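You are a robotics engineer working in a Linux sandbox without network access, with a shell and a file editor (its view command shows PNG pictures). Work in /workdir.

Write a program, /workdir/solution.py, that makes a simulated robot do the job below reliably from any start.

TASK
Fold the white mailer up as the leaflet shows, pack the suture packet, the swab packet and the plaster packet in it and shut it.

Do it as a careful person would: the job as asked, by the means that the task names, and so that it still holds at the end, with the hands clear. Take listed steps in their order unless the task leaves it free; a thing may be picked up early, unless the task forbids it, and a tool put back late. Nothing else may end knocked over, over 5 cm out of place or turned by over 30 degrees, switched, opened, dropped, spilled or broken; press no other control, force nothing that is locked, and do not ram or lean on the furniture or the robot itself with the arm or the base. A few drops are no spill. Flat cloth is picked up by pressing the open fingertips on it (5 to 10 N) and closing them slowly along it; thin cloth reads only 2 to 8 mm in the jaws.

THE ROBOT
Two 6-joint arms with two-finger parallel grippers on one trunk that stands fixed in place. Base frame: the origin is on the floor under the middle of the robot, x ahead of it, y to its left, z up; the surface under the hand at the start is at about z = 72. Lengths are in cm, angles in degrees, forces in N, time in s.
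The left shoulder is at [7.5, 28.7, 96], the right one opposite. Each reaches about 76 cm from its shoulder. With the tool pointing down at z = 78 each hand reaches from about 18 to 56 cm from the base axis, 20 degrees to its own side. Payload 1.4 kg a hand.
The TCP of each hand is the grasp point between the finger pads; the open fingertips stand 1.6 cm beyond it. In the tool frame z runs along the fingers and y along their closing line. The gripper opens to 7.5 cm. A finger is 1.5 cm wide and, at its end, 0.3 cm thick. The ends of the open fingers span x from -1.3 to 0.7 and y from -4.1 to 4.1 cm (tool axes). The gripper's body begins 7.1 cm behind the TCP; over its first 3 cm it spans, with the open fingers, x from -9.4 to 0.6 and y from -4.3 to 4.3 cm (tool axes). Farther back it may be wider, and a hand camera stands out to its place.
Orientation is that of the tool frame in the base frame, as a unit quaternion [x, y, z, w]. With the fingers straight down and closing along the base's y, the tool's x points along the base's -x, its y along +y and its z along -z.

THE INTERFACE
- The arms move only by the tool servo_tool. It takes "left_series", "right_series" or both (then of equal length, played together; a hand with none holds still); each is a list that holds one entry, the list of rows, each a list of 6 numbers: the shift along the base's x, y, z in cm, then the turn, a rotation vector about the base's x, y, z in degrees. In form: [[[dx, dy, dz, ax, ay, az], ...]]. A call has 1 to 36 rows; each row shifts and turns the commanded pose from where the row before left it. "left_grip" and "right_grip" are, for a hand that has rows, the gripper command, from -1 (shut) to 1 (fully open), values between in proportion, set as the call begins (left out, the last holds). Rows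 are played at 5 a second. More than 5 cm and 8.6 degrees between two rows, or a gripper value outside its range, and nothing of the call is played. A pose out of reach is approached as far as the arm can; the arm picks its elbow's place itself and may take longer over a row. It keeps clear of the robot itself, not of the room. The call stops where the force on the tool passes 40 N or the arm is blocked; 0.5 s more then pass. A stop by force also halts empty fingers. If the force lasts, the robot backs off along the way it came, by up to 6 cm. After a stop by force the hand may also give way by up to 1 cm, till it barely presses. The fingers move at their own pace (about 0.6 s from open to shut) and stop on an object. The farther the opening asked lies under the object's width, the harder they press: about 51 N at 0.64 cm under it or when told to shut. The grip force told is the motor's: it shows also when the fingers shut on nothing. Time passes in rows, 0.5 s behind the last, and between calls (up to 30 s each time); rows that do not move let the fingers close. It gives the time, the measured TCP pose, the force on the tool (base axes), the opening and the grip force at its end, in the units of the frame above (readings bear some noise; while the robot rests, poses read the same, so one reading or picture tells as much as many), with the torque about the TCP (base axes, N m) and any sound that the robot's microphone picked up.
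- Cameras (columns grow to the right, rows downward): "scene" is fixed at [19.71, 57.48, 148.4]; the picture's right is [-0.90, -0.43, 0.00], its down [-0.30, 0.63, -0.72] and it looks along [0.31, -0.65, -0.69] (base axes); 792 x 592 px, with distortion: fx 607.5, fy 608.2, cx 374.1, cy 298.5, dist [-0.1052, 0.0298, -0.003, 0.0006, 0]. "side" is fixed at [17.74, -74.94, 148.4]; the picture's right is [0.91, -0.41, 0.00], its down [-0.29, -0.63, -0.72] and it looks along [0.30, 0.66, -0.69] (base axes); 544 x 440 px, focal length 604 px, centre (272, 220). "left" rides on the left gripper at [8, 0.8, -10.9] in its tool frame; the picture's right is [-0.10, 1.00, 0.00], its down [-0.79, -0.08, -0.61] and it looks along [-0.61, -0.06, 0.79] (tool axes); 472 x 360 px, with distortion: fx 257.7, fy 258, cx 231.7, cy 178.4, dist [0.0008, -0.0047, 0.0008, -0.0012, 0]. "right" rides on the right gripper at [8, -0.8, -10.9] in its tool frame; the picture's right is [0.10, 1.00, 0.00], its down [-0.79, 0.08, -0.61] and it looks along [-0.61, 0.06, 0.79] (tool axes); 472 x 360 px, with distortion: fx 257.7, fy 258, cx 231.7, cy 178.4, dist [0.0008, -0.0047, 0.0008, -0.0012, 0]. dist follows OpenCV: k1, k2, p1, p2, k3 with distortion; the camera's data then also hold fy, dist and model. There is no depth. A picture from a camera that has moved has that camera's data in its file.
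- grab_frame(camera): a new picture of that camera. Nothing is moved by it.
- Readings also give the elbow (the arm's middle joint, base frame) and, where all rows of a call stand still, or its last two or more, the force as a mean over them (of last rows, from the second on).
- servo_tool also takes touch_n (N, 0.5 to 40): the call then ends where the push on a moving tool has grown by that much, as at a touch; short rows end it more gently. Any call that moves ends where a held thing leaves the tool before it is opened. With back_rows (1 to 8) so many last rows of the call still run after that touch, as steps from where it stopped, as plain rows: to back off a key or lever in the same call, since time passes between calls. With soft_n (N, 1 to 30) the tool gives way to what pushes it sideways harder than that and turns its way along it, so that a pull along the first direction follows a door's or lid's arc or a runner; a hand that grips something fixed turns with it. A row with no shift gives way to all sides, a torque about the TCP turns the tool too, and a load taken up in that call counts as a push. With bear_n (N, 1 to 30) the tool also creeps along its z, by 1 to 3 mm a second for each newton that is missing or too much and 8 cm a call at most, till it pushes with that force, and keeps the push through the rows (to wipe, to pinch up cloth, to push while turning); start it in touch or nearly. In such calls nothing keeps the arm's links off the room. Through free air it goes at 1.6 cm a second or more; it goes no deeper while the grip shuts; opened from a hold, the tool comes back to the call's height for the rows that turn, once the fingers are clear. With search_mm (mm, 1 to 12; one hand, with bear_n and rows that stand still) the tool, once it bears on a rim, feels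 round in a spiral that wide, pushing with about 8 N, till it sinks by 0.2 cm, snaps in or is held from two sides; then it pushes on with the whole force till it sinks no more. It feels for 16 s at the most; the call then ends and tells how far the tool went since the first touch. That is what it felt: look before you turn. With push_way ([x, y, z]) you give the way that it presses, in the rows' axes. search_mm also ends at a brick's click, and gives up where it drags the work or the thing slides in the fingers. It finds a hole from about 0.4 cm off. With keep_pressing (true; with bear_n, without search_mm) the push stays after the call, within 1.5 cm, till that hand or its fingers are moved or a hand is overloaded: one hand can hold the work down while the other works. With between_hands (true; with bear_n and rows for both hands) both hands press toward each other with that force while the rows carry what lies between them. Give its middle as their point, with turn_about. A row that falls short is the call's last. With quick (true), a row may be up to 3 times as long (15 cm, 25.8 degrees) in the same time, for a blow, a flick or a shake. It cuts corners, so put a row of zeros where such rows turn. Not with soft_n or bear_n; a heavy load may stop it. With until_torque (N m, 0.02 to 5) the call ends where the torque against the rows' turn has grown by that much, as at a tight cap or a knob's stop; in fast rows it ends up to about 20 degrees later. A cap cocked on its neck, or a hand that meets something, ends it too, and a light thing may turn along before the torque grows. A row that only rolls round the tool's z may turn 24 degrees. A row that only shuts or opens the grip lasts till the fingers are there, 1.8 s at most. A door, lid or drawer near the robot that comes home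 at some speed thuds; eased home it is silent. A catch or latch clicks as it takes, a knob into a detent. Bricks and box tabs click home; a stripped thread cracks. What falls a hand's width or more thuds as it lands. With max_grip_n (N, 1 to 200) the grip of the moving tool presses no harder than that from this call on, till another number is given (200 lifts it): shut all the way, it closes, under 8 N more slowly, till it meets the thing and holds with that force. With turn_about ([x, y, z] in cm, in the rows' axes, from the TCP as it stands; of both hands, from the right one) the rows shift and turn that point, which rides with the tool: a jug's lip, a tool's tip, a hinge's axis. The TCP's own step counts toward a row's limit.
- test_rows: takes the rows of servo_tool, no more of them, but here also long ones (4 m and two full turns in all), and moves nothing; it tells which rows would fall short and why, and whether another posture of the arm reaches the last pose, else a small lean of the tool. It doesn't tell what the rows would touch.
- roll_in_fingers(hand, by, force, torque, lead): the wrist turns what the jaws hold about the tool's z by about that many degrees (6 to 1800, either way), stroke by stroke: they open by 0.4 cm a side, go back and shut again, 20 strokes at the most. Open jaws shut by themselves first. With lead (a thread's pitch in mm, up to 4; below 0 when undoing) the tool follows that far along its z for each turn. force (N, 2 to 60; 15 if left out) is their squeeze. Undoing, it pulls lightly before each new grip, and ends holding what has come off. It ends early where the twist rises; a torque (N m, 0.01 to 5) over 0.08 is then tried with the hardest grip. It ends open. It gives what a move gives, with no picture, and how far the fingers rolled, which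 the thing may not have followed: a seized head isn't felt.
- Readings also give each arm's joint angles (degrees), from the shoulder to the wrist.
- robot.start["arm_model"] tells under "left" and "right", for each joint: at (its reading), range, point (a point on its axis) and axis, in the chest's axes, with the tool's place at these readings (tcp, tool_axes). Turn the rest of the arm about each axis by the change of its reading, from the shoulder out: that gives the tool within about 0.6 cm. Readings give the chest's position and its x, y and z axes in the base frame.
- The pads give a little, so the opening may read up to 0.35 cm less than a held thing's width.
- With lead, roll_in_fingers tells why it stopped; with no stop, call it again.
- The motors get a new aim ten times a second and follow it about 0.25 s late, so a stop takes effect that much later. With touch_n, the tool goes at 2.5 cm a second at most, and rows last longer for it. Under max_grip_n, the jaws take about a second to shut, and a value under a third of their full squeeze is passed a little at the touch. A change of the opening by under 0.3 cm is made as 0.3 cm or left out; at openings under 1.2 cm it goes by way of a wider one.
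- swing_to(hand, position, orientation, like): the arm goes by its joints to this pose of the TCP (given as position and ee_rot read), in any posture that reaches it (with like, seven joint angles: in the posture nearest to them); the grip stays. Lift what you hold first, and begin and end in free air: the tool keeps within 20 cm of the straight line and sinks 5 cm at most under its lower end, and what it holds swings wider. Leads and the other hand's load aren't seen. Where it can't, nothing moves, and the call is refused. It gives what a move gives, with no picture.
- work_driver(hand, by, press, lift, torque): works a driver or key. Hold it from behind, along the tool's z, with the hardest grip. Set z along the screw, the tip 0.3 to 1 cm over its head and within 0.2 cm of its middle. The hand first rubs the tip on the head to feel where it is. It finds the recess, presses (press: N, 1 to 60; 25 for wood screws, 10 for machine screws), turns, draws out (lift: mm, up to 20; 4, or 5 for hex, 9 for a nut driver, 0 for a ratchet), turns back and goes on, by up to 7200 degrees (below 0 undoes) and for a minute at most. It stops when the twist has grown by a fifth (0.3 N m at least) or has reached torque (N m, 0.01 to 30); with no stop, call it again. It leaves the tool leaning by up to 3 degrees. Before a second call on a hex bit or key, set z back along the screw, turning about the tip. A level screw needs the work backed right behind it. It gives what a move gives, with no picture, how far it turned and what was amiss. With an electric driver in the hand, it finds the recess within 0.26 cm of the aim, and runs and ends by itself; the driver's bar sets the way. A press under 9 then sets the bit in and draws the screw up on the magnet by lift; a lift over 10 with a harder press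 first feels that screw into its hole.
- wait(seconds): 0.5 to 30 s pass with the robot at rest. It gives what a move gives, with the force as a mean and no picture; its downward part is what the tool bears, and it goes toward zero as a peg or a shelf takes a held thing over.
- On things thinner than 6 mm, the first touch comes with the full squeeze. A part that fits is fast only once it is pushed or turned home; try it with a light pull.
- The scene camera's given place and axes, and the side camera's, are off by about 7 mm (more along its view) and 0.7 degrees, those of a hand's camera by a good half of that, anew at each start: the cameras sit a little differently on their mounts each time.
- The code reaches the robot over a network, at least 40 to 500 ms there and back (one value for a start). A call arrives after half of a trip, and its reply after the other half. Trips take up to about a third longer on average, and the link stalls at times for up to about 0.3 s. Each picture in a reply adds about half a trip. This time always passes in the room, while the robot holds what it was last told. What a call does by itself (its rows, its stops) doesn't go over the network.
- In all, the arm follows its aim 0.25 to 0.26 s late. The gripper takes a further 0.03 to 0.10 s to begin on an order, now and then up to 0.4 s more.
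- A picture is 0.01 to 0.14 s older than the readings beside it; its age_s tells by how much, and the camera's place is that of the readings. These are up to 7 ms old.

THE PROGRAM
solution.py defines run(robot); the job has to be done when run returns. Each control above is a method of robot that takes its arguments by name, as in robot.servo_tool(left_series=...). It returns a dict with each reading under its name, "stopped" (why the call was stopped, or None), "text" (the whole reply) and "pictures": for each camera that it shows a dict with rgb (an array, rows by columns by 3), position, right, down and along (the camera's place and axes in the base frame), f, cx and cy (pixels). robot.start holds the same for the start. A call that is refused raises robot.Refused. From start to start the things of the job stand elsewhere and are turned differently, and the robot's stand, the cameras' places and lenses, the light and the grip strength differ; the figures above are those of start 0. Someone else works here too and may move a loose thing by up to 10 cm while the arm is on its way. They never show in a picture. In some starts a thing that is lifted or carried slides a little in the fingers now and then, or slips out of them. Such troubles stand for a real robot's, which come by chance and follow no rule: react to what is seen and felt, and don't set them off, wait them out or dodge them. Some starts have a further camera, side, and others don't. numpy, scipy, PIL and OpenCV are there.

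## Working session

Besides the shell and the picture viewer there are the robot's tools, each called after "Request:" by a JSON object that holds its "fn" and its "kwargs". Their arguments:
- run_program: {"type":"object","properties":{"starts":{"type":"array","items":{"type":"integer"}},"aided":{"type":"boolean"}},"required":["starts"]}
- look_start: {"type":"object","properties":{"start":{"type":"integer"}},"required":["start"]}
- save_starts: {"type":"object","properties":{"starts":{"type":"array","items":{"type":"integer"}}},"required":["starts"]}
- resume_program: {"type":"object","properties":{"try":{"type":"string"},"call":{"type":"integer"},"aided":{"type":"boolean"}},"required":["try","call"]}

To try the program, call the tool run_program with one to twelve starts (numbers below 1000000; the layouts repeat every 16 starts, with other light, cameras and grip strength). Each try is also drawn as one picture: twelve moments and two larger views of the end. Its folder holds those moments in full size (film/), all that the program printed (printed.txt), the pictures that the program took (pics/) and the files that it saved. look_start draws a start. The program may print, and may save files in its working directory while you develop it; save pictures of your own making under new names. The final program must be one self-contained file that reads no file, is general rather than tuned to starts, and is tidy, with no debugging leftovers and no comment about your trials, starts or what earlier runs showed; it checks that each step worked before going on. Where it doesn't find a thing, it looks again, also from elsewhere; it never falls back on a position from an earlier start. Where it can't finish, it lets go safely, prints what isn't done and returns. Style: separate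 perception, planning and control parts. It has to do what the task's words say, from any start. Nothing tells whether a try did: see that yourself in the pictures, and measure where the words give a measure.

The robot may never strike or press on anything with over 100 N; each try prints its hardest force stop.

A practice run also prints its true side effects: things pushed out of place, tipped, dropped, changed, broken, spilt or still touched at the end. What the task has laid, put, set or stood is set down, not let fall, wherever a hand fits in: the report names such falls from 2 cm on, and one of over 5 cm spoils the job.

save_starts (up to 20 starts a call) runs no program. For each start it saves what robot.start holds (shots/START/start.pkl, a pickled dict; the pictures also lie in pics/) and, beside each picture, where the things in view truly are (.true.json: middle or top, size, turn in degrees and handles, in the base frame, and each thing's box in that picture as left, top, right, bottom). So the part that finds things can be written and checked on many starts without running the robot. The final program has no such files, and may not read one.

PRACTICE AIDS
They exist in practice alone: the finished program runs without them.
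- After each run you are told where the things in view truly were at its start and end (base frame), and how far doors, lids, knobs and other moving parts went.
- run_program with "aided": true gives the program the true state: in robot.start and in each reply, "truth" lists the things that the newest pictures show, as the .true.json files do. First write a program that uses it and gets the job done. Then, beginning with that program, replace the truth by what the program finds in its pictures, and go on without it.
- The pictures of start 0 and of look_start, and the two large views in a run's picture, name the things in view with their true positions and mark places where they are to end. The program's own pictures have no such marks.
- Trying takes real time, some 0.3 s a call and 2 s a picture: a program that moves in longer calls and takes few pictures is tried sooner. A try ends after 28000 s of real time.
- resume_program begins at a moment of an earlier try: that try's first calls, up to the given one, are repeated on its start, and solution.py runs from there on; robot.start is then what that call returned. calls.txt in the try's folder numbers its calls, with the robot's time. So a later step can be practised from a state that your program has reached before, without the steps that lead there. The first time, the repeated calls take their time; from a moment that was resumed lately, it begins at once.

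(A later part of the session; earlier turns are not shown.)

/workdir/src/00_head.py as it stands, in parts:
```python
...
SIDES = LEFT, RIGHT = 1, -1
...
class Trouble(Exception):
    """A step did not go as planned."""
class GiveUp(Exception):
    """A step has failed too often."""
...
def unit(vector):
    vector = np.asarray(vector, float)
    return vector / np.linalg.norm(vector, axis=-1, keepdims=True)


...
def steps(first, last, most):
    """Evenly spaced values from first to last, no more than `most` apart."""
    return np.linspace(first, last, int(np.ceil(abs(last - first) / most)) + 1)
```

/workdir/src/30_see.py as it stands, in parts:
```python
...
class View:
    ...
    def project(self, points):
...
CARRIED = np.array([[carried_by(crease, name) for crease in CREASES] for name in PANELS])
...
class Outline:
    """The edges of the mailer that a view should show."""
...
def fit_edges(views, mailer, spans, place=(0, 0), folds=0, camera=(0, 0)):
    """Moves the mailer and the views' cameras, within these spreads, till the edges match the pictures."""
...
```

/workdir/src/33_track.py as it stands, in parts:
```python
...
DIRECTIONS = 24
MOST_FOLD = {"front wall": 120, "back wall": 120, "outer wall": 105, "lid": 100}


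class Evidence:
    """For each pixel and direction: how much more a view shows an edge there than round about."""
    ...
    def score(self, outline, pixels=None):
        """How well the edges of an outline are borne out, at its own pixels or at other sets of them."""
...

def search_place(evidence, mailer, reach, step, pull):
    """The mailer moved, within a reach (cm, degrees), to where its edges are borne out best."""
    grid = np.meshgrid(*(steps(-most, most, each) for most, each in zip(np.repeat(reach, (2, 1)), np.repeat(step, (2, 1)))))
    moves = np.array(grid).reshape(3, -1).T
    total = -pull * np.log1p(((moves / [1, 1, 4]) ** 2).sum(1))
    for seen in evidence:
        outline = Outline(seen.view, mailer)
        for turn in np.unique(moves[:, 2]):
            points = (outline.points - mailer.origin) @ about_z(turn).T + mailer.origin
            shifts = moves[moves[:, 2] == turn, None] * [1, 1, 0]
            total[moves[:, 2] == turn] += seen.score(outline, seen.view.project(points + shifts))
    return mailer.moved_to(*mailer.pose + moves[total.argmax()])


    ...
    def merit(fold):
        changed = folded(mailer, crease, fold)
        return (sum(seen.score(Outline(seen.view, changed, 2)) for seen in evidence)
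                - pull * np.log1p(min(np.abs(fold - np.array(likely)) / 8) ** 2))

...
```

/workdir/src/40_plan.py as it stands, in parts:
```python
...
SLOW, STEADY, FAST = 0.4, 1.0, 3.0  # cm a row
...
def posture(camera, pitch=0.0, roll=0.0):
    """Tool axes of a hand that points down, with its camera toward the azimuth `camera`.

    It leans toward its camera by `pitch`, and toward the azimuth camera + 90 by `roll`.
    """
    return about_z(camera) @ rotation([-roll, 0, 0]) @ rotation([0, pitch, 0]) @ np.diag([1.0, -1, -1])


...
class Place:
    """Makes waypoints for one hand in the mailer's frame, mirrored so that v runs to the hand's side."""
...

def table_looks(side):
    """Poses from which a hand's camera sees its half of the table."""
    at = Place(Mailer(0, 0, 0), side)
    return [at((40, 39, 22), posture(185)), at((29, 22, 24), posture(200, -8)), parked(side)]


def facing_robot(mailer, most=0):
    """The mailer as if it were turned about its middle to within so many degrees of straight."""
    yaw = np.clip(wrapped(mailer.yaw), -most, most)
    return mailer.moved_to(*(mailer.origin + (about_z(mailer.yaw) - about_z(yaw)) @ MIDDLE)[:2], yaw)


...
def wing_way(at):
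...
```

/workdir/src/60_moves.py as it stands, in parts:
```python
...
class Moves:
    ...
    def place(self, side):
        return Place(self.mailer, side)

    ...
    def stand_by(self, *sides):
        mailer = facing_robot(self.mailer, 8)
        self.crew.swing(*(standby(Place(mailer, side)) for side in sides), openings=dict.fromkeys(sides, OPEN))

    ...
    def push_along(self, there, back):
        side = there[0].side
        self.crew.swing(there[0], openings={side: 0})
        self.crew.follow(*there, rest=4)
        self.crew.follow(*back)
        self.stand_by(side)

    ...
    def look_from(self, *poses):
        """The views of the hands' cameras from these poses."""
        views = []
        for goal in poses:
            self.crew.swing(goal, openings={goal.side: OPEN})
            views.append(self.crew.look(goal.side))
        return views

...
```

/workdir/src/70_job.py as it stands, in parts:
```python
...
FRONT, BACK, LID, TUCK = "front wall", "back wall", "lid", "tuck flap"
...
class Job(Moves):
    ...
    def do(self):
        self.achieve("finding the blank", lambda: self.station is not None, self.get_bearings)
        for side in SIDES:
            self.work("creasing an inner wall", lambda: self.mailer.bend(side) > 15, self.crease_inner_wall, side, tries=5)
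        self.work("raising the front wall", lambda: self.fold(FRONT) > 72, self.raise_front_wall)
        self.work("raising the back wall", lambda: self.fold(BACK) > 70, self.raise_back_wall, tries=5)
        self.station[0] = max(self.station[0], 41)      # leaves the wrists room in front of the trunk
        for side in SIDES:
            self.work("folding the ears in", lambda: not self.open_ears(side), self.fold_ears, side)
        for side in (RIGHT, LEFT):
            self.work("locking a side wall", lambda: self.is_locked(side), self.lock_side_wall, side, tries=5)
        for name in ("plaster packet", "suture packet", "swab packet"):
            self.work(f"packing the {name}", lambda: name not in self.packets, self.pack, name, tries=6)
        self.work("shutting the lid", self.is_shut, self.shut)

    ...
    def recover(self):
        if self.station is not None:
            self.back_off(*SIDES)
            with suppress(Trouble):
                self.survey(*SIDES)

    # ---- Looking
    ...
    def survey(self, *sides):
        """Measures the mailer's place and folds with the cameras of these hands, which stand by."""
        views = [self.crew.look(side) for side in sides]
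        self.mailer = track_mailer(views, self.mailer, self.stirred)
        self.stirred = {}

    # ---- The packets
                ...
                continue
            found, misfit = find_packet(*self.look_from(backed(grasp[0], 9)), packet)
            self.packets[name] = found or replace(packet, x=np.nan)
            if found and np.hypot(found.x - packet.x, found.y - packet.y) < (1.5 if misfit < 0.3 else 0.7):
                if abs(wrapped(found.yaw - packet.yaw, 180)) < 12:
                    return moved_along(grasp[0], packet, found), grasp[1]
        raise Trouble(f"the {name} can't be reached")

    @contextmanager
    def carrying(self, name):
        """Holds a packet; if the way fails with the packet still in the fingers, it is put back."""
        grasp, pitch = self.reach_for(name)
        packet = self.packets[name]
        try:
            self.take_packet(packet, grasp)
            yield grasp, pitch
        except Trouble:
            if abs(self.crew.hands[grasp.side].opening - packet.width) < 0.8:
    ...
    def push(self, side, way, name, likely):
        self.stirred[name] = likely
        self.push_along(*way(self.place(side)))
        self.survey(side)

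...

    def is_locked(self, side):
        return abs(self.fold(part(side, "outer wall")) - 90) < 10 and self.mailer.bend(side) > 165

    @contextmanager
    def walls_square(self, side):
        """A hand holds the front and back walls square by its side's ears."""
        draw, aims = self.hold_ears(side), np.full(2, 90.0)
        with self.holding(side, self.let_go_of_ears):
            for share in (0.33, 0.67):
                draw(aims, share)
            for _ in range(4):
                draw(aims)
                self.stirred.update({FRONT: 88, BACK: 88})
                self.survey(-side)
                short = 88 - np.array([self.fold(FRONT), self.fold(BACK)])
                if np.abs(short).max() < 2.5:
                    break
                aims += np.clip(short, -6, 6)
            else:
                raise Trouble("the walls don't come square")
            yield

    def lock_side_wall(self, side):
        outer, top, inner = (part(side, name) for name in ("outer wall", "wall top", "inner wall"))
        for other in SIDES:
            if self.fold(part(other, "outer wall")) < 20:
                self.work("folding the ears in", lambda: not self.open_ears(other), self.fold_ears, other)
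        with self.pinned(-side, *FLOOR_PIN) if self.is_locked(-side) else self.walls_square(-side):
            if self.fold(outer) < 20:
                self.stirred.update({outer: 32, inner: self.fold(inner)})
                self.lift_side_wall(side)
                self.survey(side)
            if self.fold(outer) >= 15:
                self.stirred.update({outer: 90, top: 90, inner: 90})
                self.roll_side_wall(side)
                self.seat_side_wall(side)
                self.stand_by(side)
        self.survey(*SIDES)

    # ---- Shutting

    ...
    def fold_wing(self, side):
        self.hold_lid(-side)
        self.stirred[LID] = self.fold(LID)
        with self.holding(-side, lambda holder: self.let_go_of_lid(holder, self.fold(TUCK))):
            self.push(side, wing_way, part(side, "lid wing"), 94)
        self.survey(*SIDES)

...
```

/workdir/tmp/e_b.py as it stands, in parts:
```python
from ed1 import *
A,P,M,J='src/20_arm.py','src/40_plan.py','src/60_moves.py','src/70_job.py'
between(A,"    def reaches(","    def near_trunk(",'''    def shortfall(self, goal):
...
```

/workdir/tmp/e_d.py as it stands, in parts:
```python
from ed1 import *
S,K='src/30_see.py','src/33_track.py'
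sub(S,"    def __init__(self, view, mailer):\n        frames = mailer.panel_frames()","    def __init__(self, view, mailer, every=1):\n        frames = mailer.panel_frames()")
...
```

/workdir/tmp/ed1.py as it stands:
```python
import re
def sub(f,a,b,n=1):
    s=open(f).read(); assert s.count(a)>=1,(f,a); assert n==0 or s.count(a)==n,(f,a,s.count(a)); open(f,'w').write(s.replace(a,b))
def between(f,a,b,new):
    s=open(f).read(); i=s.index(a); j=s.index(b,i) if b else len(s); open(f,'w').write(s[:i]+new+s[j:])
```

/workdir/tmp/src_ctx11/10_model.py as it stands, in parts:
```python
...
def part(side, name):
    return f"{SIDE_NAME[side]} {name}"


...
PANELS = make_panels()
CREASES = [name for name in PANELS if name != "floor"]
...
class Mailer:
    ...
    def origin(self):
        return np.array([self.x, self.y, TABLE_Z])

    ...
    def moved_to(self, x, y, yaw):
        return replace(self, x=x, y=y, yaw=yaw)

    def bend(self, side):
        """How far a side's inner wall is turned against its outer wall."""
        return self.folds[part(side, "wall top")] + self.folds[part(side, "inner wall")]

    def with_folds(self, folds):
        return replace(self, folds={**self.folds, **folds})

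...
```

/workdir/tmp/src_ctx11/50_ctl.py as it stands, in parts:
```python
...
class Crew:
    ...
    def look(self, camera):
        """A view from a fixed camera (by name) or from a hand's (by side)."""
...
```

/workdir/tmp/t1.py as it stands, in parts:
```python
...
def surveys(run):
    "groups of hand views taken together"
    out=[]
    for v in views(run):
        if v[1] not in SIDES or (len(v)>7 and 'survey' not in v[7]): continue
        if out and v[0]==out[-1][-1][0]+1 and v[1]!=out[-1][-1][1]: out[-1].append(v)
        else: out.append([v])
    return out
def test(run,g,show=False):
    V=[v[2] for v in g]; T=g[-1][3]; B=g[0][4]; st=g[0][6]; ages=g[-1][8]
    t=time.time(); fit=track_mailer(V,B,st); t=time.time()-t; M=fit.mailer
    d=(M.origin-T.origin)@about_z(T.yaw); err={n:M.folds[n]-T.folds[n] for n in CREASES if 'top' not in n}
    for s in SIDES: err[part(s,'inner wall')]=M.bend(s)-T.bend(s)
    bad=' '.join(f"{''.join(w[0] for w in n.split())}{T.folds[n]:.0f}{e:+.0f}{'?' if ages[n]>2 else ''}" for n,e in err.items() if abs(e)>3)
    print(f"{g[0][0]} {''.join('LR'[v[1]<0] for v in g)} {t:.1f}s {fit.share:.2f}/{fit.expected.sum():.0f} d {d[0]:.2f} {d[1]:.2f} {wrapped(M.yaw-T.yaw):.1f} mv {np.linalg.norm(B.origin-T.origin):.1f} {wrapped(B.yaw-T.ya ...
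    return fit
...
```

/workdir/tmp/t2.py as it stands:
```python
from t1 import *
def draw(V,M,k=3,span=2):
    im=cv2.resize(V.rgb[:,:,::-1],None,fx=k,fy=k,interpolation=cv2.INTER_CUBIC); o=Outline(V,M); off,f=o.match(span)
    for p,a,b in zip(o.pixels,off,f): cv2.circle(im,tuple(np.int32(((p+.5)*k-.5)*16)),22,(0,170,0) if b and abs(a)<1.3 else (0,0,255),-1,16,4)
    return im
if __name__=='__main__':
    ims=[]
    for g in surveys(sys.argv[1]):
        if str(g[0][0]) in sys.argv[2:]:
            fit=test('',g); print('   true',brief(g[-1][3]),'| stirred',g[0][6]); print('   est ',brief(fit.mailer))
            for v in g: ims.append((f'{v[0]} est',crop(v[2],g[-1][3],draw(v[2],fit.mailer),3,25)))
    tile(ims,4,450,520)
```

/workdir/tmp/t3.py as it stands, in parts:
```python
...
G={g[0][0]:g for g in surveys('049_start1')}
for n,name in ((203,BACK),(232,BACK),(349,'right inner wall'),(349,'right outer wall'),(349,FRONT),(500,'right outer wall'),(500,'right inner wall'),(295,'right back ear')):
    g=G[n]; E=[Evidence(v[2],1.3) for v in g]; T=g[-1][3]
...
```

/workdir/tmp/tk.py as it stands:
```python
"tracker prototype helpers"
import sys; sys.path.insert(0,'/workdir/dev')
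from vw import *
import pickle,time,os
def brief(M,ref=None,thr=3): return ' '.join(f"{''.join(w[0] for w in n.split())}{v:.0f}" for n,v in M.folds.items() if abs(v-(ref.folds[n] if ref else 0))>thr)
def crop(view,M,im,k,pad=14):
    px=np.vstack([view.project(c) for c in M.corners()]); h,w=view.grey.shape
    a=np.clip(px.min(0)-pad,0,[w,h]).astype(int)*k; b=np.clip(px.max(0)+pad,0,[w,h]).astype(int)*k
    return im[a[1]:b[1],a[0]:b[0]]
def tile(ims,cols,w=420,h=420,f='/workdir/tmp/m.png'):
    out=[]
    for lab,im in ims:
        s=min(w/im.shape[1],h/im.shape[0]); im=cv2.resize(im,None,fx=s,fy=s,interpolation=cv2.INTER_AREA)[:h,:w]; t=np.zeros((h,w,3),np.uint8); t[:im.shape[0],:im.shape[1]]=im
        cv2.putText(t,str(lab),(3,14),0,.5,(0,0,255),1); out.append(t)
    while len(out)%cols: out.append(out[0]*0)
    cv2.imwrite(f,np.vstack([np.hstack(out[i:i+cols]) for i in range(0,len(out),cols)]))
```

```bash
cd /workdir; cat > tmp/e_e.py <<'EOF'
from ed1 import *
K='src/33_track.py'
sub(K,'MOST_FOLD = {"front wall": 120, "back wall": 120, "outer wall": 105, "lid": 100}\n','''# How far each kind of crease may stand folded, and in what steps that is searched.
FOLD_RANGES = {"front wall": (120, 3), "back wall": (110, 2), "lid": (100, 2), "tuck flap": (130, 4), "ear": (110, 4),
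               "outer wall": (100, 3), "inner wall": (185, 4), "lid wing": (130, 4)}
FLAPS = [name for name in CREASES if not name.endswith("top")]
''')
between(K,"def search_place(",None,'''def merit(evidence, mailer):
    return sum(seen.score(Outline(seen.view, mailer, 2)) for seen in evidence)


def search_place(evidence, mailer, reach, step):
    """The mailer moved, within a reach (cm, degrees), to where its edges are borne out best. Near is favoured."""
    shifts = np.array([(x, y, 0) for x, y in product(steps(-reach[0], reach[0], step[0]), repeat=2)])
    places = []
    for turn in steps(-reach[1], reach[1], step[1]):
        total = -6 * np.log1p((shifts ** 2).sum(1) + (turn / 4) ** 2)
        for seen in evidence:
            outline = Outline(seen.view, mailer.moved_to(*mailer.pose + [0, 0, turn]), 2)
            total += seen.score(outline, seen.view.project(outline.points + shifts[:, None]))
        places.append((total.max(), *mailer.pose + shifts[total.argmax()] + [0, 0, turn]))
    return mailer.moved_to(*max(places)[1:])


def whole_fold(mailer, flap):
    """A flap's fold. An inner wall shares its bend with the narrow top that it hangs on."""
    return mailer.folds[flap] + (mailer.folds[PANELS[flap].parent] if flap.endswith("inner wall") else 0)


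def refolded(mailer, folds):
    for flap, fold in folds.items():
        top = {PANELS[flap].parent: 0.55 * max(fold - 25, 0)} if flap.endswith("inner wall") else {}
        mailer = mailer.with_folds({**top, flap: fold - sum(top.values())})
    return mailer


def search_folds(evidence, mailer, flaps, likely, pull, reach=200, coarse=1):
    """The mailer with these flaps at the folds that are borne out best. Those of the likely mailers are favoured."""
    def choices(flap):
        most, step = next(limits for kind, limits in FOLD_RANGES.items() if flap.endswith(kind))
        now = whole_fold(mailer, flap)
        return steps(max(now - reach, -3), min(now + reach, most), coarse * step)

    def worth(folds):
        off = np.linalg.norm(expected - folds, axis=1).min()
        return merit(evidence, refolded(mailer, dict(zip(flaps, folds)))) - pull * np.log1p((off / 8) ** 2)

    expected = np.array([[whole_fold(one, flap) for flap in flaps] for one in likely])
    return refolded(mailer, dict(zip(flaps, max([*expected, *product(*map(choices, flaps))], key=worth))))


def fit_mailer(evidence, mailer, before, stirred):
    """Searches and fits the place and folds of a mailer that is roughly known."""
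    def refined(mailer, spans):
        folds = [8 if name in stirred else 3 if mailer.folds[name] > 5 else 1 for name in CREASES]
        return fit_edges([seen.view for seen in evidence], mailer, spans, (0.5, 1.5), folds, (0.06, 0.12))

    likely = [mailer, before]
    mailer = search_place(evidence, mailer, (2.1, 6), (0.3, 1.5))
    for side in SIDES:
        walls = [part(side, "outer wall"), part(side, "inner wall")]
        if walls[0] in stirred:
            mailer = search_folds(evidence, mailer, walls, likely, 3, coarse=2.5)
    for flap in FLAPS:
        if flap in stirred:
            mailer = search_folds(evidence, mailer, [flap], likely, 3)
    fit = refined(mailer, (4, 3))
    mailer = fit.mailer
    for flap in FLAPS:
        own = list(PANELS).index(flap)
        if fit.support[own] < 0.5 * fit.expected[own] - 2:
            mailer = search_folds(evidence, mailer, [flap], [mailer], 8)
        elif fit.support[own] < 0.85 * fit.expected[own] and mailer.folds[flap] > 5:
            mailer = search_folds(evidence, mailer, [flap], [mailer], 8, reach=15)
    return refined(mailer, (3, 2))


def track_mailer(views, before, stirred):
    """Finds the mailer anew; `stirred` holds the likely folds of the creases that were worked on."""
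    guess = before.with_folds({**{name: 0.0 for name, fold in before.folds.items() if fold < 4}, **stirred})
    evidence = [Evidence(view, 1.3) for view in views]
    fit = fit_mailer(evidence, guess, before, stirred)
    if fit.share < 0.6:
        far = search_place([Evidence(view, 3) for view in views], guess, (13, 36), (0.7, 3))
        fit = max(fit, fit_mailer(evidence, far, before, stirred), key=lambda fit: merit(evidence, fit.mailer))
    return fit
''')
EOF
PYTHONPATH=tmp python3 tmp/e_e.py; cd tmp; (python3 t1.py 049_start1 0 300 > o1.txt & python3 t1.py 049_start1 301 600 >o2.txt; wait); cat o1.txt o2.txt | awk '$0 !~ /\| $/ || NR%6==0'
```

```text
114 LR 1.0s 0.99/528 d -0.00 0.01 0.6 mv 0.8 -3 | 
184 L 0.8s 0.89/303 d -0.08 -0.05 0.3 mv 0.0 0 | riw6+20
188 LR 1.0s 0.98/619 d 0.03 0.11 0.2 mv 0.1 0 | 
222 L 0.9s 0.95/260 d -0.12 0.14 0.5 mv 0.1 0 | riw6-4
240 LR 1.0s 0.94/602 d -0.05 0.04 0.3 mv 0.0 0 | 
271 L 1.1s 0.77/336 d -0.03 0.01 0.7 mv 0.0 0 | bw62+7 riw5+3
287 R 1.4s 0.87/387 d -0.03 0.14 0.1 mv 0.0 0 | liw6+17
295 R 1.0s 0.91/348 d 0.22 -0.09 -0.6 mv 0.0 0 | 
312 R 1.3s 0.84/316 d -0.03 0.06 0.5 mv 0.0 0 | lbe86+3
315 R 1.3s 0.81/310 d -0.03 0.06 0.5 mv 0.0 0 | lbe85+4
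325 R 2.3s 0.82/276 d 0.01 0.01 0.1 mv 0.1 -1 | rbe86-6?
349 LR 6.2s 0.88/613 d -0.02 0.03 0.2 mv 0.1 1 | bw88-11? rbe79+9
359 R 1.3s 0.82/283 d 0.07 0.20 0.4 mv 0.2 0 | row50-3?
362 R 1.2s 0.82/265 d 0.00 0.19 0.3 mv 0.0 0 | row50-4?
388 LR 20.3s 0.48/540 d 0.07 -0.35 0.1 mv 5.1 8 | bw64+23? lbe80-11 rfe64+12? row12+72? riw69+90 rlw0-3
413 R 2.0s 0.73/307 d 0.03 0.22 0.3 mv 0.3 -1 | lfe84+4 row13-12?
416 R 1.3s 0.77/298 d 0.05 0.15 0.2 mv 0.0 0 | row13-9? riw69-4?
422 R 1.2s 0.85/264 d 0.09 0.26 0.2 mv 0.0 0 | lfe89+4
435 LR 1.9s 0.92/752 d -0.11 0.08 -0.0 mv 0.8 1 | bw83-6? tf0-3?
445 R 1.2s 0.82/268 d 0.14 0.31 -0.3 mv 0.0 0 | liw14+4
448 R 1.1s 0.80/265 d 0.05 0.33 -0.2 mv 0.0 0 | 
463 LR 14.1s 0.53/475 d 0.41 -0.05 0.5 mv 0.4 0 | fw77+15 lfe50+39 rbe78-4? row23+33? riw70-88
473 R 1.5s 0.85/303 d -0.06 0.40 -0.1 mv 0.7 0 | row23-17? riw69-3?
476 R 1.5s 0.76/325 d -0.10 0.24 0.2 mv 0.0 0 | row23-5? riw69-18?
```

```bash
cd /workdir/tmp; cat > t4.py <<'EOF'
from t2 import *
rng=np.random.default_rng(0)
def old(run,first=0):
    out=[]; prev=None
    for g in surveys(run):
        T=g[-1][3]
        if np.linalg.norm(g[0][2].position-T.origin)>50 or T.origin[2]+18>g[0][2].position[2] or abs((g[0][2].axes[2])@unit(T.origin-g[0][2].position))<.8: continue
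        B=prev or T; prev=T; st={n:T.folds[n]+rng.uniform(-6,6) for n in CREASES if abs(T.folds[n]-B.folds[n])>8}
        if g[0][0]>=first: out.append([(*v[:4],B,None,st,'survey',dict.fromkeys(CREASES,0)) for v in g])
    return out
if __name__=='__main__':
  ims=[]
  for run,first in zip(sys.argv[1::2],sys.argv[2::2]):
    for g in old(run+'_start3',int(first)):
        print(run,end=' '); fit=test('',g)
EOF
(python3 t4.py 044 200 045 0 > o1.txt & python3 t4.py 047 380 048 380 046 400 >o2.txt; wait); cat o1.txt o2.txt
```

```text
044 203 LR 1.1s 0.91/799 d -0.02 -0.13 -0.8 mv 0.0 0 | 
044 213 LR 2.1s 0.79/416 d -0.12 0.01 -0.0 mv 0.1 1 | 
044 216 LR 2.3s 0.77/435 d -0.17 0.05 -0.0 mv 0.0 0 | lbe80-6
044 219 LR 2.4s 0.74/450 d -0.19 0.04 0.1 mv 0.0 0 | liw14+8
044 229 R 2.4s 0.82/398 d -0.12 -0.19 -0.6 mv 0.3 -2 | liw14+3 rbe87-5 row35-4
044 250 RL 5.8s 0.64/442 d -0.21 0.35 -0.1 mv 0.1 1 | lfe79-7 liw14+4 rfe90-9 row90-4 riw98-94
044 256 LR 1.5s 0.85/681 d -0.04 -0.02 -0.7 mv 0.1 0 | llw0-4
044 271 L 1.9s 0.85/249 d 0.06 -0.12 -0.6 mv 0.0 0 | low31-4
044 295 LR 4.9s 0.86/661 d -0.09 0.02 -0.4 mv 0.1 0 | lfe90-8 lbe90-13
044 311 R 0.6s 0.89/344 d 0.01 -0.06 -0.7 mv 0.0 0 | 
044 326 L 0.6s 0.91/339 d 0.18 -0.14 0.7 mv 0.0 0 | riw98-4
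044 341 L 0.6s 0.96/332 d -0.01 -0.17 0.6 mv 0.0 0 | liw97-3
044 344 LR 1.8s 0.84/689 d -0.08 0.00 -0.0 mv 0.0 0 | fw89+3 liw97-7
044 359 L 0.9s 0.96/383 d 0.10 -0.30 -0.3 mv 0.0 -1 | liw97-4
044 367 LR 1.2s 0.90/704 d -0.02 -0.18 -0.2 mv 0.0 0 | 
044 382 R 0.9s 0.89/410 d 0.00 -0.00 -1.1 mv 0.1 0 | fw89+4
044 392 LR 1.9s 0.87/892 d -0.01 -0.20 0.1 mv 0.5 1 | riw98-5
044 410 LR 10.9s 0.86/653 d 0.07 0.17 0.2 mv 9.3 1 | row90-3
045 359 L 0.9s 0.81/317 d 1.38 -0.69 6.3 mv 0.0 0 | fw89-3 bw90-6 llw94-3
045 366 LR 1.9s 0.90/693 d -0.05 -0.10 -0.7 mv 0.2 -1 | tf0+4 liw97-5 llw94-3 riw98-8
045 380 R 1.0s 0.80/392 d 0.14 0.05 0.1 mv 0.0 1 | fw89+4 tf4-4 low90-3 liw97+6 rlw94-3
045 389 LR 1.8s 0.86/804 d -0.04 -0.07 -0.1 mv 0.4 0 | fw90+4
045 406 LR 9.8s 0.90/764 d -0.02 0.01 -0.9 mv 8.1 -1 | l13+5 tf135-33
047 380 R 1.0s 0.81/358 d 0.15 0.08 0.1 mv 0.1 1 | tf4-4 low90-3 liw97+6
047 394 L 1.3s 0.91/388 d 0.07 -0.20 -0.2 mv 0.6 0 | liw97-3 riw98-5
047 411 LR 2.4s 0.90/694 d -0.07 -0.16 -0.2 mv 0.6 2 | liw97-7 riw98-6
047 414 R 0.9s 0.90/310 d 0.16 0.16 -1.2 mv 0.0 0 | row90-4 riw98-3
048 380 R 1.1s 0.76/348 d 0.21 0.19 -0.6 mv 0.1 1 | l3-3 tf4-4 low90-7 liw97+6 rlw94-6
048 394 L 1.2s 0.89/383 d 0.12 -0.20 0.2 mv 0.1 0 | fw90+3 liw97-3
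048 416 LR 2.2s 0.93/638 d -0.10 -0.31 -0.7 mv 0.1 -1 | tf88+5 low90-4
048 419 R 0.8s 0.94/290 d -0.08 -0.19 -0.8 mv 0.0 0 | l91-4 low90+3
046 406 LR 2.4s 0.93/642 d 0.06 -0.21 -0.0 mv 0.1 0 | fw89+5 liw97-6
046 409 R 0.7s 0.94/361 d 0.04 0.08 -0.1 mv 0.0 0 | 
046 412 R 0.8s 0.95/270 d -0.03 -0.02 -0.3 mv 0.1 0 | tf102+4
046 414 R 0.6s 0.92/231 d 0.03 0.01 -0.6 mv 0.0 0 | row90-4
046 417 LR 2.3s 0.94/674 d 0.05 -0.17 -0.1 mv 0.1 0 | tf105-5 lfe90-3 low90-3 riw98-8
046 420 R 0.8s 0.96/337 d 0.07 -0.10 -0.2 mv 0.0 0 | 
```

```bash
cd /workdir/tmp; cat > t5.py <<'EOF'
from t4 import *
ims=[]
for run,n in (('045',359),('048',380),('048',416)):
  for g in old(run+'_start3'):
    if g[0][0]==n:
        fit=test('',g); T=g[-1][3]; E=[Evidence(v[2],1.3) for v in g]; print(merit(E,T),merit(E,fit.mailer))
        for v in g: ims+=[(f'{v[0]} est',crop(v[2],T,draw(v[2],fit.mailer,4),4,25)),('true',crop(v[2],T,draw(v[2],T,4),4,25))]
tile(ims,4,400,560)
EOF
python3 t5.py
```

```text
359 L 1.4s 0.81/317 d 1.38 -0.69 6.3 mv 0.0 0 | fw89-3 bw90-6 llw94-3
-45.87617 96.20451
380 R 1.2s 0.76/348 d 0.21 0.19 -0.6 mv 0.1 1 | l3-3 tf4-4 low90-7 liw97+6 rlw94-6
-14.584258 134.34654
416 LR 2.1s 0.94/665 d -0.10 -0.31 -0.7 mv 0.1 -1 | tf88-4 low90-4 row90+3
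192.30902 263.30392
```

View /workdir/tmp/m.png

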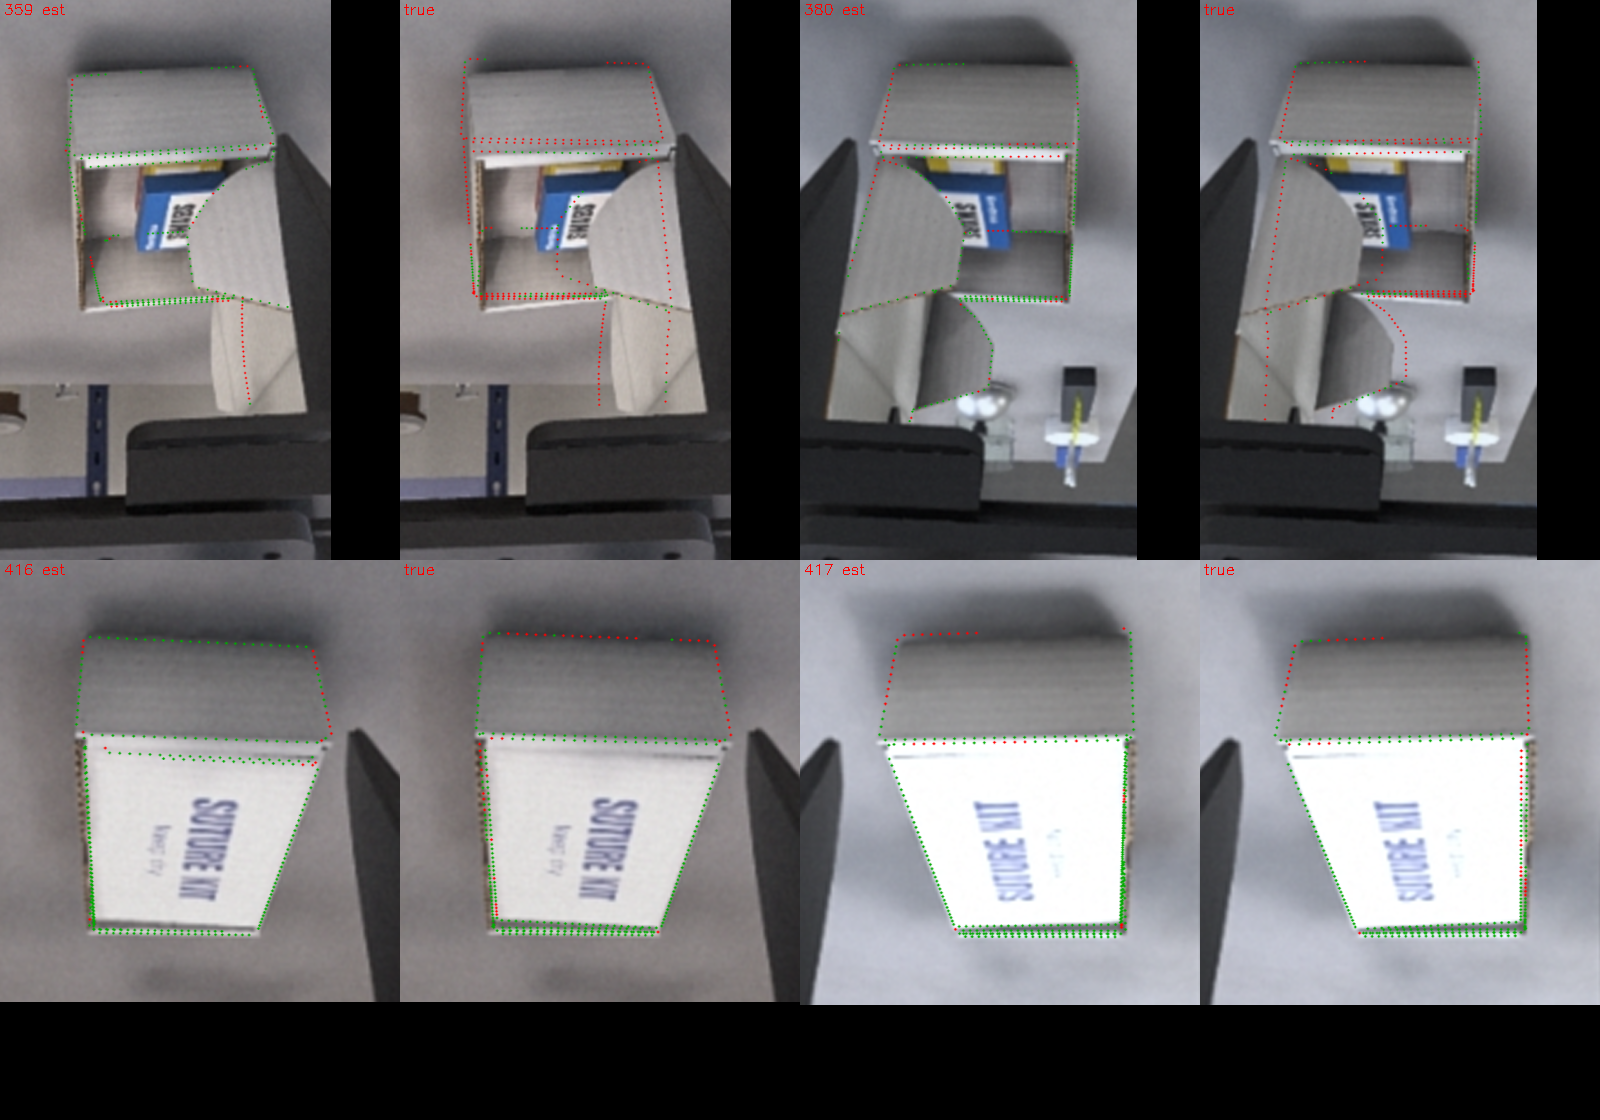

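```bash
cd /workdir; cat > tmp/e_f.py <<'EOF'
from ed1 import *
K,J,D='src/33_track.py','src/70_job.py','src/10_model.py'
sub(D,"    def with_folds(self, folds):",'''    def is_locked(self, side):
        return abs(self.folds[part(side, "outer wall")] - 90) < 8 and self.bend(side) > 168

    def fixed_folds(self):
        """The folds that locked side walls hold square."""
        sides = [side for side in SIDES if self.is_locked(side)]
        names = [part(side, name) for side in sides for name in ("front ear", "back ear", "outer wall", "wall top", "inner wall")]
        return dict.fromkeys(names + ["front wall", "back wall"] * bool(sides), 90.0)

    def with_folds(self, folds):''')
between(J,"    def is_locked(","    @contextmanager\n    def walls_square","")
sub(J,"self.is_locked(","self.mailer.is_locked(",0)
sub(K,"        mailer = mailer.with_folds({**top, flap: fold - sum(top.values())})\n    return mailer\n","        mailer = mailer.with_folds({**top, flap: fold - sum(top.values())})\n    return mailer.with_folds(mailer.fixed_folds())\n")
between(K,"def fit_mailer(",None,'''def search_flap(evidence, mailer, flap, likely, pull):
    """The same for one flap over its whole range. An outer wall is searched together with its inner wall."""
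    if not flap.endswith("outer wall"):
        return search_folds(evidence, mailer, [flap], likely, pull)
    pair = [flap, flap.replace("outer", "inner")]
    mailer = search_folds(evidence, mailer, pair, likely, pull, coarse=2.5)
    for each in pair:
        mailer = search_folds(evidence, mailer, [each], likely, pull, reach=12)
    return mailer


def fit_mailer(evidence, mailer, before, stirred):
    """Searches and fits the place and folds of a mailer that is roughly known."""
    def refined(mailer, spans):
        folds = [0 if name in mailer.fixed_folds() else 8 if name in stirred else 3 if mailer.folds[name] > 5 else 1
                 for name in CREASES]
        return fit_edges([seen.view for seen in evidence], mailer, spans, (0.5, 1.5), folds, (0.06, 0.12))

    likely = [mailer, before]
    mailer = search_place(evidence, mailer, (2.1, 6), (0.3, 1.5))
    for flap in sorted(FLAPS, key=lambda flap: "outer" not in flap):
        if flap in stirred and ("outer" in flap or flap not in mailer.fixed_folds()):
            mailer = search_flap(evidence, mailer, flap, likely, 3)
    fit = refined(mailer, (4, 3))
    mailer = fit.mailer
    for flap in FLAPS if len(evidence) > 1 else ():
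        own = list(PANELS).index(flap)
        if flap in mailer.fixed_folds() and "outer" not in flap:
            continue
        if fit.support[own] < 0.5 * fit.expected[own] - 2:
            mailer = search_flap(evidence, mailer, flap, [mailer], 10)
        elif fit.support[own] < 0.85 * fit.expected[own] and mailer.folds[flap] > 5 and flap not in mailer.fixed_folds():
            mailer = search_folds(evidence, mailer, [flap], [mailer], 8, reach=15)
    return refined(mailer, (3, 2))


def track_mailer(views, before, stirred):
    """Finds the mailer anew; `stirred` holds the likely folds of the creases that were worked on."""
    guess = refolded(before.with_folds({**{name: 0.0 for name, fold in before.folds.items() if fold < 4}, **stirred}), {})
    evidence = [Evidence(view, 1.3) for view in views]
    fit = fit_mailer(evidence, guess, before, stirred)
    if fit.share < 0.68 and len(views) > 1:
        rough, loose = [Evidence(view, 3) for view in views], [name for name in FLAPS if guess.folds[name] > 5]
        start = max((search_place(rough, mailer, (13, 36), (0.7, 3)) for mailer in ([guess, before] if stirred else [guess])),
                    key=lambda mailer: merit(rough, mailer))
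        for _ in range(2):
            again = fit_mailer(evidence, start, before, [*stirred, *loose])
            fit, start = max(fit, again, key=lambda fit: merit(evidence, fit.mailer)), again.mailer
            if fit.share > 0.75:
                break
    return fit
''')
sub(J,'''        views = [self.crew.look(side) for side in sides]
        self.mailer = track_mailer(views, self.mailer, self.stirred)
        self.stirred = {}
''','''        fit = track_mailer([self.crew.look(side) for side in sides], self.mailer, self.stirred)
        if fit.share < 0.5:
            raise Trouble("the mailer is not seen clearly")
        self.mailer, self.stirred = fit.mailer, {}
''')
sub(J,'''        self.stirred[LID] = self.fold(LID)
''','''        self.stirred.update({LID: self.fold(LID), part(side, "lid wing"): 94})
''')
sub(J,'''            self.push(side, wing_way, part(side, "lid wing"), 94)
''','''            self.push_along(*wing_way(self.place(side)))
''')
sub(J,'''                self.stirred.update({FRONT: 88, BACK: 88})
''','''                self.stirred.update(dict.fromkeys([FRONT, BACK, part(side, "front ear"), part(side, "back ear")], 88))
''')
sub(J,'''                self.stand_by(side)
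        self.survey(*SIDES)
''','''                self.stand_by(side)
        self.stirred.update({FRONT: 78, BACK: 78})
        self.survey(*SIDES)
''')
EOF
PYTHONPATH=tmp python3 tmp/e_f.py; cd tmp; cat > t6.py <<'EOF'
"chain mode: folds from own estimates"
from t2 import *
M=None
for g in surveys(sys.argv[1]):
    if not int(sys.argv[2])<=g[0][0]<=int(sys.argv[3]): continue
    B=g[0][4]; st=dict(g[0][6])
    if M is not None: B=replace(B,folds=M.folds)
    if st.get('right outer wall')==90: st.update({FRONT:78,BACK:78})
    if len(g)==2 and g[0][0]==463: continue
    M=test('',[(*v[:4],B,v[5],st,*v[7:]) for v in g]).mailer
EOF
(python3 t6.py 049_start1 0 330 > o1.txt & (python3 t6.py 049_start1 325 600; python3 t4.py 044 290 048 394) >o2.txt; wait); cat o1.txt o2.txt | awk '$0 !~ /\| $/ || NR%6==0'
```

```text
114 LR 1.1s 0.99/528 d -0.00 0.01 0.6 mv 0.8 -3 | 
184 L 1.0s 0.89/304 d -0.08 -0.06 0.3 mv 0.0 0 | riw6+20
188 LR 1.1s 0.98/618 d 0.03 0.11 0.2 mv 0.1 0 | 
203 L 0.8s 0.91/287 d 0.01 -0.02 -0.1 mv 0.1 0 | riw5+13
222 L 0.9s 0.90/262 d -0.10 0.11 0.6 mv 0.1 0 | riw6+11
240 LR 1.1s 0.94/604 d -0.05 0.05 0.3 mv 0.0 0 | 
263 L 0.6s 0.88/333 d -0.04 0.05 0.6 mv 0.0 0 | riw5+11
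271 L 0.7s 0.76/338 d -0.05 -0.10 0.7 mv 0.0 0 | bw62+7 riw5+3
287 R 0.6s 0.86/385 d -0.03 0.10 0.1 mv 0.0 0 | liw6+17
295 R 0.6s 0.86/351 d 0.20 -0.13 -0.5 mv 0.0 0 | liw6+17
312 R 0.9s 0.84/316 d -0.02 0.07 0.5 mv 0.0 0 | lbe86+3
315 R 1.1s 0.82/316 d -0.04 0.07 0.5 mv 0.0 0 | lfe80+4 lbe85+5
325 R 2.0s 0.75/336 d -0.02 -0.02 0.2 mv 0.1 -1 | lfe80+3 lbe86+4 rbe86-6? riw20+3
325 R 2.4s 0.76/329 d 0.01 0.01 0.1 mv 0.1 -1 | rbe86-6? riw20+3
349 LR 5.9s 0.82/668 d -0.04 0.02 0.2 mv 0.1 1 | bw88-11? rfe78+12 rbe79+10 row50+4 riw70+7
359 R 1.1s 0.67/313 d 0.05 0.18 0.4 mv 0.2 0 | lbe82+3 rfe78+11? rbe79+10? riw70+7?
362 R 1.4s 0.68/291 d 0.00 0.17 0.3 mv 0.0 0 | rfe78+11? rbe79+10? riw70+7?
388 LR 28.7s 0.89/645 d -0.02 0.01 -0.3 mv 5.1 8 | rbe78+3
403 LR 1.4s 0.88/836 d 0.02 0.04 0.5 mv 0.4 1 | 
413 R 0.9s 0.43/288 d -0.47 -0.16 2.5 mv 0.3 -1 | fw72+14 lbe82+3 rbe78+3?
416 R 0.8s 0.48/281 d -0.41 -0.20 2.1 mv 0.0 0 | fw70+25 bw92-4 lfe85+5 lbe81+6 rbe78+4? row13-4? riw69-3?
419 R 0.8s 0.81/303 d 0.09 0.27 0.0 mv 0.0 0 | lfe86+3 lbe80+5
422 R 0.9s 0.87/268 d 0.08 0.25 0.2 mv 0.0 0 | lfe89+5 lbe82+5
435 LR 1.7s 0.93/754 d -0.12 0.11 -0.0 mv 0.8 1 | bw83-6?
445 R 0.8s 0.81/271 d 0.07 0.29 -0.2 mv 0.0 0 | 
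448 R 0.8s 0.79/280 d -0.00 0.35 -0.0 mv 0.0 0 | lfe86+7
473 R 0.8s 0.75/305 d -0.10 0.35 -0.1 mv 0.7 0 | lfe52+43 lbe67+11 row23-16? riw69-7?
476 R 1.0s 0.79/296 d -0.13 0.25 0.2 mv 0.0 0 | lfe52+46 lbe67+8 row23-12?
044 295 LR 6.8s 0.83/582 d -0.08 -0.04 0.0 mv 0.1 0 | liw97-25
044 311 R 0.5s 0.79/286 d -0.01 -0.25 -0.7 mv 0.0 0 | 
044 382 R 0.7s 0.79/329 d -0.00 -0.17 -0.9 mv 0.1 0 | 
044 410 LR 30.6s 0.86/682 d 0.02 -0.10 0.1 mv 9.3 1 | liw90-39 riw91-13
048 416 LR 1.6s 0.81/536 d -0.11 -0.49 -0.5 mv 0.1 -1 | tf88-7
048 419 R 0.4s 0.66/295 d -0.19 -0.51 -0.8 mv 0.0 0 | l91-6
```

```bash
cd /workdir; cat > tmp/e_g.py <<'EOF'
from ed1 import *
K,J,D,P='src/33_track.py','src/70_job.py','src/10_model.py','src/40_plan.py'
sub(D,'''abs(self.folds[part(side, "outer wall")] - 90) < 8 and self.bend(side) > 168''','''self.folds[part(side, "outer wall")] > 80 and self.bend(side) > 140''')
sub(D,"    def is_locked(self, side):\n",'    def is_locked(self, side):\n        """A side wall that isn\'t locked springs back much farther than this."""\n')
between(K,"def search_place(","def whole_fold(",'''def search_place(evidence, mailer, reach, step, unsure=()):
    """The mailer moved, within a reach (cm, degrees), to where its edges are borne out best. Near is favoured."""
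    shifts = np.array([(x, y, 0) for x, y in product(steps(-reach[0], reach[0], step[0]), repeat=2)])
    sure, places = ~CARRIED[:, [name in unsure for name in CREASES]].any(1), []
    for turn in steps(-reach[1], reach[1], step[1]):
        total = -6 * np.log1p((shifts ** 2).sum(1) + (turn / 4) ** 2)
        for seen in evidence:
            outline = Outline(seen.view, mailer.moved_to(*mailer.pose + [0, 0, turn]), 2)
            outline.length *= np.where(sure[outline.panel], 1, 0.15)
            total += seen.score(outline, seen.view.project(outline.points + shifts[:, None]))
        places.append((total.max(), *mailer.pose + shifts[total.argmax()] + [0, 0, turn]))
    return mailer.moved_to(*max(places)[1:])


''')
sub(K,"    mailer = search_place(evidence, mailer, (2.1, 6), (0.3, 1.5))\n","")
sub(K,"guess = refolded(before.with_folds({**{name: 0.0 for name, fold in before.folds.items() if fold < 4}, **stirred}), {})","guess = before.with_folds({**{name: 0.0 for name, fold in before.folds.items() if fold < 4}, **stirred})")
sub(K,"fit = fit_mailer(evidence, guess, before, stirred)","fit = fit_mailer(evidence, search_place(evidence, guess, (2.1, 6), (0.3, 1.5), stirred), before, stirred)")
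sub(K,"again = fit_mailer(evidence, start, before, [*stirred, *loose])","again = fit_mailer(evidence, search_place(evidence, start, (0.9, 3), (0.3, 1)), before, [*stirred, *loose])")
sub(J,'''        fit = track_mailer([self.crew.look(side) for side in sides], self.mailer, self.stirred)
        if fit.share < 0.5:
''','''        views = [self.crew.look(side) for side in sides]
        fit = track_mailer(views, self.mailer, self.stirred)
        if fit.share < 0.62 and len(sides) > 1:
            views += self.look_from(*(second_look(facing_robot(self.mailer), side) for side in sides))
            self.stand_by(*sides)
            fit = track_mailer(views, self.mailer, self.stirred)
        if fit.share < 0.5:
''')
sub(J,'''            with suppress(Trouble):
                self.survey(*SIDES)
''','''            try:
                self.survey(*SIDES)
            except Trouble as trouble:
                raise GiveUp("finding the mailer again") from trouble
''')
sub(P,"def table_looks(",'''def second_look(mailer, side):
    return Place(mailer, side)((-7, 22, 25), posture(120, 22), FAST)


def table_looks(''')
EOF
PYTHONPATH=tmp python3 tmp/e_g.py; cd tmp; sed -i "s/    if len(g)==2 and g\[0\]\[0\]==463: continue/    if FRONT in st and len(g)==1 and BACK in st: st.update({'left front ear':88,'left back ear':88})\n&/" t6.py
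(python3 t6.py 049_start1 170 330 > o1.txt;  python3 t4.py 044 290 >> o1.txt )& (python3 t6.py 049_start1 325 600) >o2.txt; wait; cat o1.txt o2.txt | awk '$0 !~ /\| $/ || NR%6==0'
```

```text
184 L 0.8s 0.89/303 d -0.08 -0.05 0.3 mv 0.0 0 | riw6+20
203 L 1.0s 0.91/285 d 0.01 -0.02 -0.1 mv 0.1 0 | riw5+13
222 L 0.8s 0.90/263 d -0.10 0.11 0.6 mv 0.1 0 | riw6+11
232 L 0.7s 0.91/298 d -0.06 0.05 0.1 mv 0.0 0 | riw6+10
263 L 0.6s 0.88/333 d -0.04 0.05 0.5 mv 0.0 0 | riw5+11
271 L 0.7s 0.76/337 d -0.05 -0.07 0.7 mv 0.0 0 | bw62+7 riw5+3
275 LR 2.0s 0.89/775 d 0.01 0.18 -0.3 mv 0.2 0 | 
287 R 0.6s 0.87/388 d -0.03 0.14 0.1 mv 0.0 0 | liw6+17
295 R 0.6s 0.86/353 d 0.20 -0.12 -0.5 mv 0.0 0 | liw6+17
309 R 1.1s 0.85/302 d -0.14 0.12 0.8 mv 0.0 0 | lbe87+4
312 R 1.1s 0.84/321 d -0.03 0.04 0.6 mv 0.0 0 | lbe86+5
315 R 1.2s 0.83/324 d -0.03 0.04 0.5 mv 0.0 0 | lfe80+11 lbe85+7
325 R 1.8s 0.73/341 d -0.02 0.05 0.2 mv 0.1 -1 | lfe80+10 lbe86+5 rbe86-6? riw20+3
044 295 LR 4.6s 0.78/569 d -0.10 -0.13 -0.3 mv 0.1 0 | llw0-4
044 344 LR 1.1s 0.84/645 d -0.08 0.06 0.1 mv 0.0 0 | 
044 410 LR 24.3s 0.83/612 d 0.04 -0.02 0.0 mv 9.3 1 | llw69+4 rlw70+4
325 R 2.3s 0.79/308 d -0.04 0.25 0.1 mv 0.1 -1 | rbe86-7? row32-10? riw20+12
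349 LR 5.7s 0.82/657 d -0.04 0.07 0.2 mv 0.1 1 | bw88-11? rfe78+3 row50+4 riw70+7
359 R 1.2s 0.66/315 d 0.06 0.17 0.4 mv 0.2 0 | lfe82+4 lbe82-8 rfe78+4? riw70+7?
362 R 1.3s 0.66/296 d 0.02 0.23 0.3 mv 0.0 0 | lfe83+9 lbe82-5 rfe78+3? riw70+6?
388 LR 34.1s 0.89/648 d -0.08 0.03 -0.3 mv 5.1 8 | tf0-3?
403 LR 1.5s 0.88/837 d 0.02 0.04 0.5 mv 0.4 1 | 
413 R 1.6s 0.40/332 d -0.42 -0.53 2.2 mv 0.3 -1 | fw72+23 bw93-11 lfe84-3 lbe82+6 rbe78+5?
416 R 1.4s 0.72/287 d 0.11 0.25 0.2 mv 0.0 0 | row13-6? riw69-5?
419 R 1.4s 0.82/296 d 0.09 0.27 0.0 mv 0.0 0 | lfe86+4 lbe80-12 row13-3?
422 R 1.5s 0.87/268 d 0.07 0.25 0.2 mv 0.0 0 | lfe89+6 lbe82+5
435 LR 1.9s 0.93/753 d -0.12 0.11 -0.0 mv 0.8 1 | bw83-6? tf0-3?
445 R 1.3s 0.79/271 d 0.12 0.28 -0.2 mv 0.0 0 | lfe86+7 lbe82-5
448 R 1.3s 0.76/265 d -0.02 0.29 -0.1 mv 0.0 0 | lfe86+14 lbe82+25
473 R 1.3s 0.85/302 d -0.09 0.32 -0.1 mv 0.7 0 | lbe67+8 row23-17? riw69-5?
476 R 1.3s 0.84/304 d -0.11 0.24 0.2 mv 0.0 0 | lfe52+3 lbe67+7 row23-13?
```

```bash
cd /workdir/tmp; python3 t2.py 049_start1 413 416 309 325
```

```text
309 R 1.2s 0.83/295 d -0.12 0.17 0.7 mv 0.0 0 | lbe87-4
   true fw78 bw90 lfe81 lbe87 liw13 rfe78 rbe78 riw13 | stirred {'front wall': 88, 'back wall': 88}
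   est  fw78 bw89 lfe80 lbe83 liw13 rfe80 rbe80 riw12
325 R 2.9s 0.79/308 d -0.04 0.25 0.1 mv 0.1 -1 | rbe86-7? row32-10? riw20+12
   true fw87 bw88 lfe80 lbe86 liw13 rfe80 rbe86 row32 riw20 | stirred {'right outer wall': 32, 'right inner wall': 13.0}
   est  fw87 bw86 lfe80 lbe88 liw13 rfe79 rbe79 row22 rwt6 riw27
413 R 1.3s 0.48/283 d -0.40 -0.56 2.2 mv 0.3 -1 | fw72+23
   true fw72 bw93 lfe84 lbe82 liw14 rfe64 rbe78 row13 rwt22 riw69 | stirred {'front wall': 88, 'back wall': 88}
   est  fw95 bw93 lfe83 lbe80 liw14 rfe65 rbe79 row12 rwt21 riw68
416 R 1.1s 0.75/279 d 0.12 0.20 0.2 mv 0.0 0 | row13-5? riw69-5?
   true fw70 bw92 lfe85 lbe81 liw14 rfe64 rbe78 row13 rwt22 riw69 | stirred {'front wall': 88, 'back wall': 88}
   est  fw69 bw91 lfe85 lbe83 liw14 rfe66 rbe80 row9 rwt19 riw66
```

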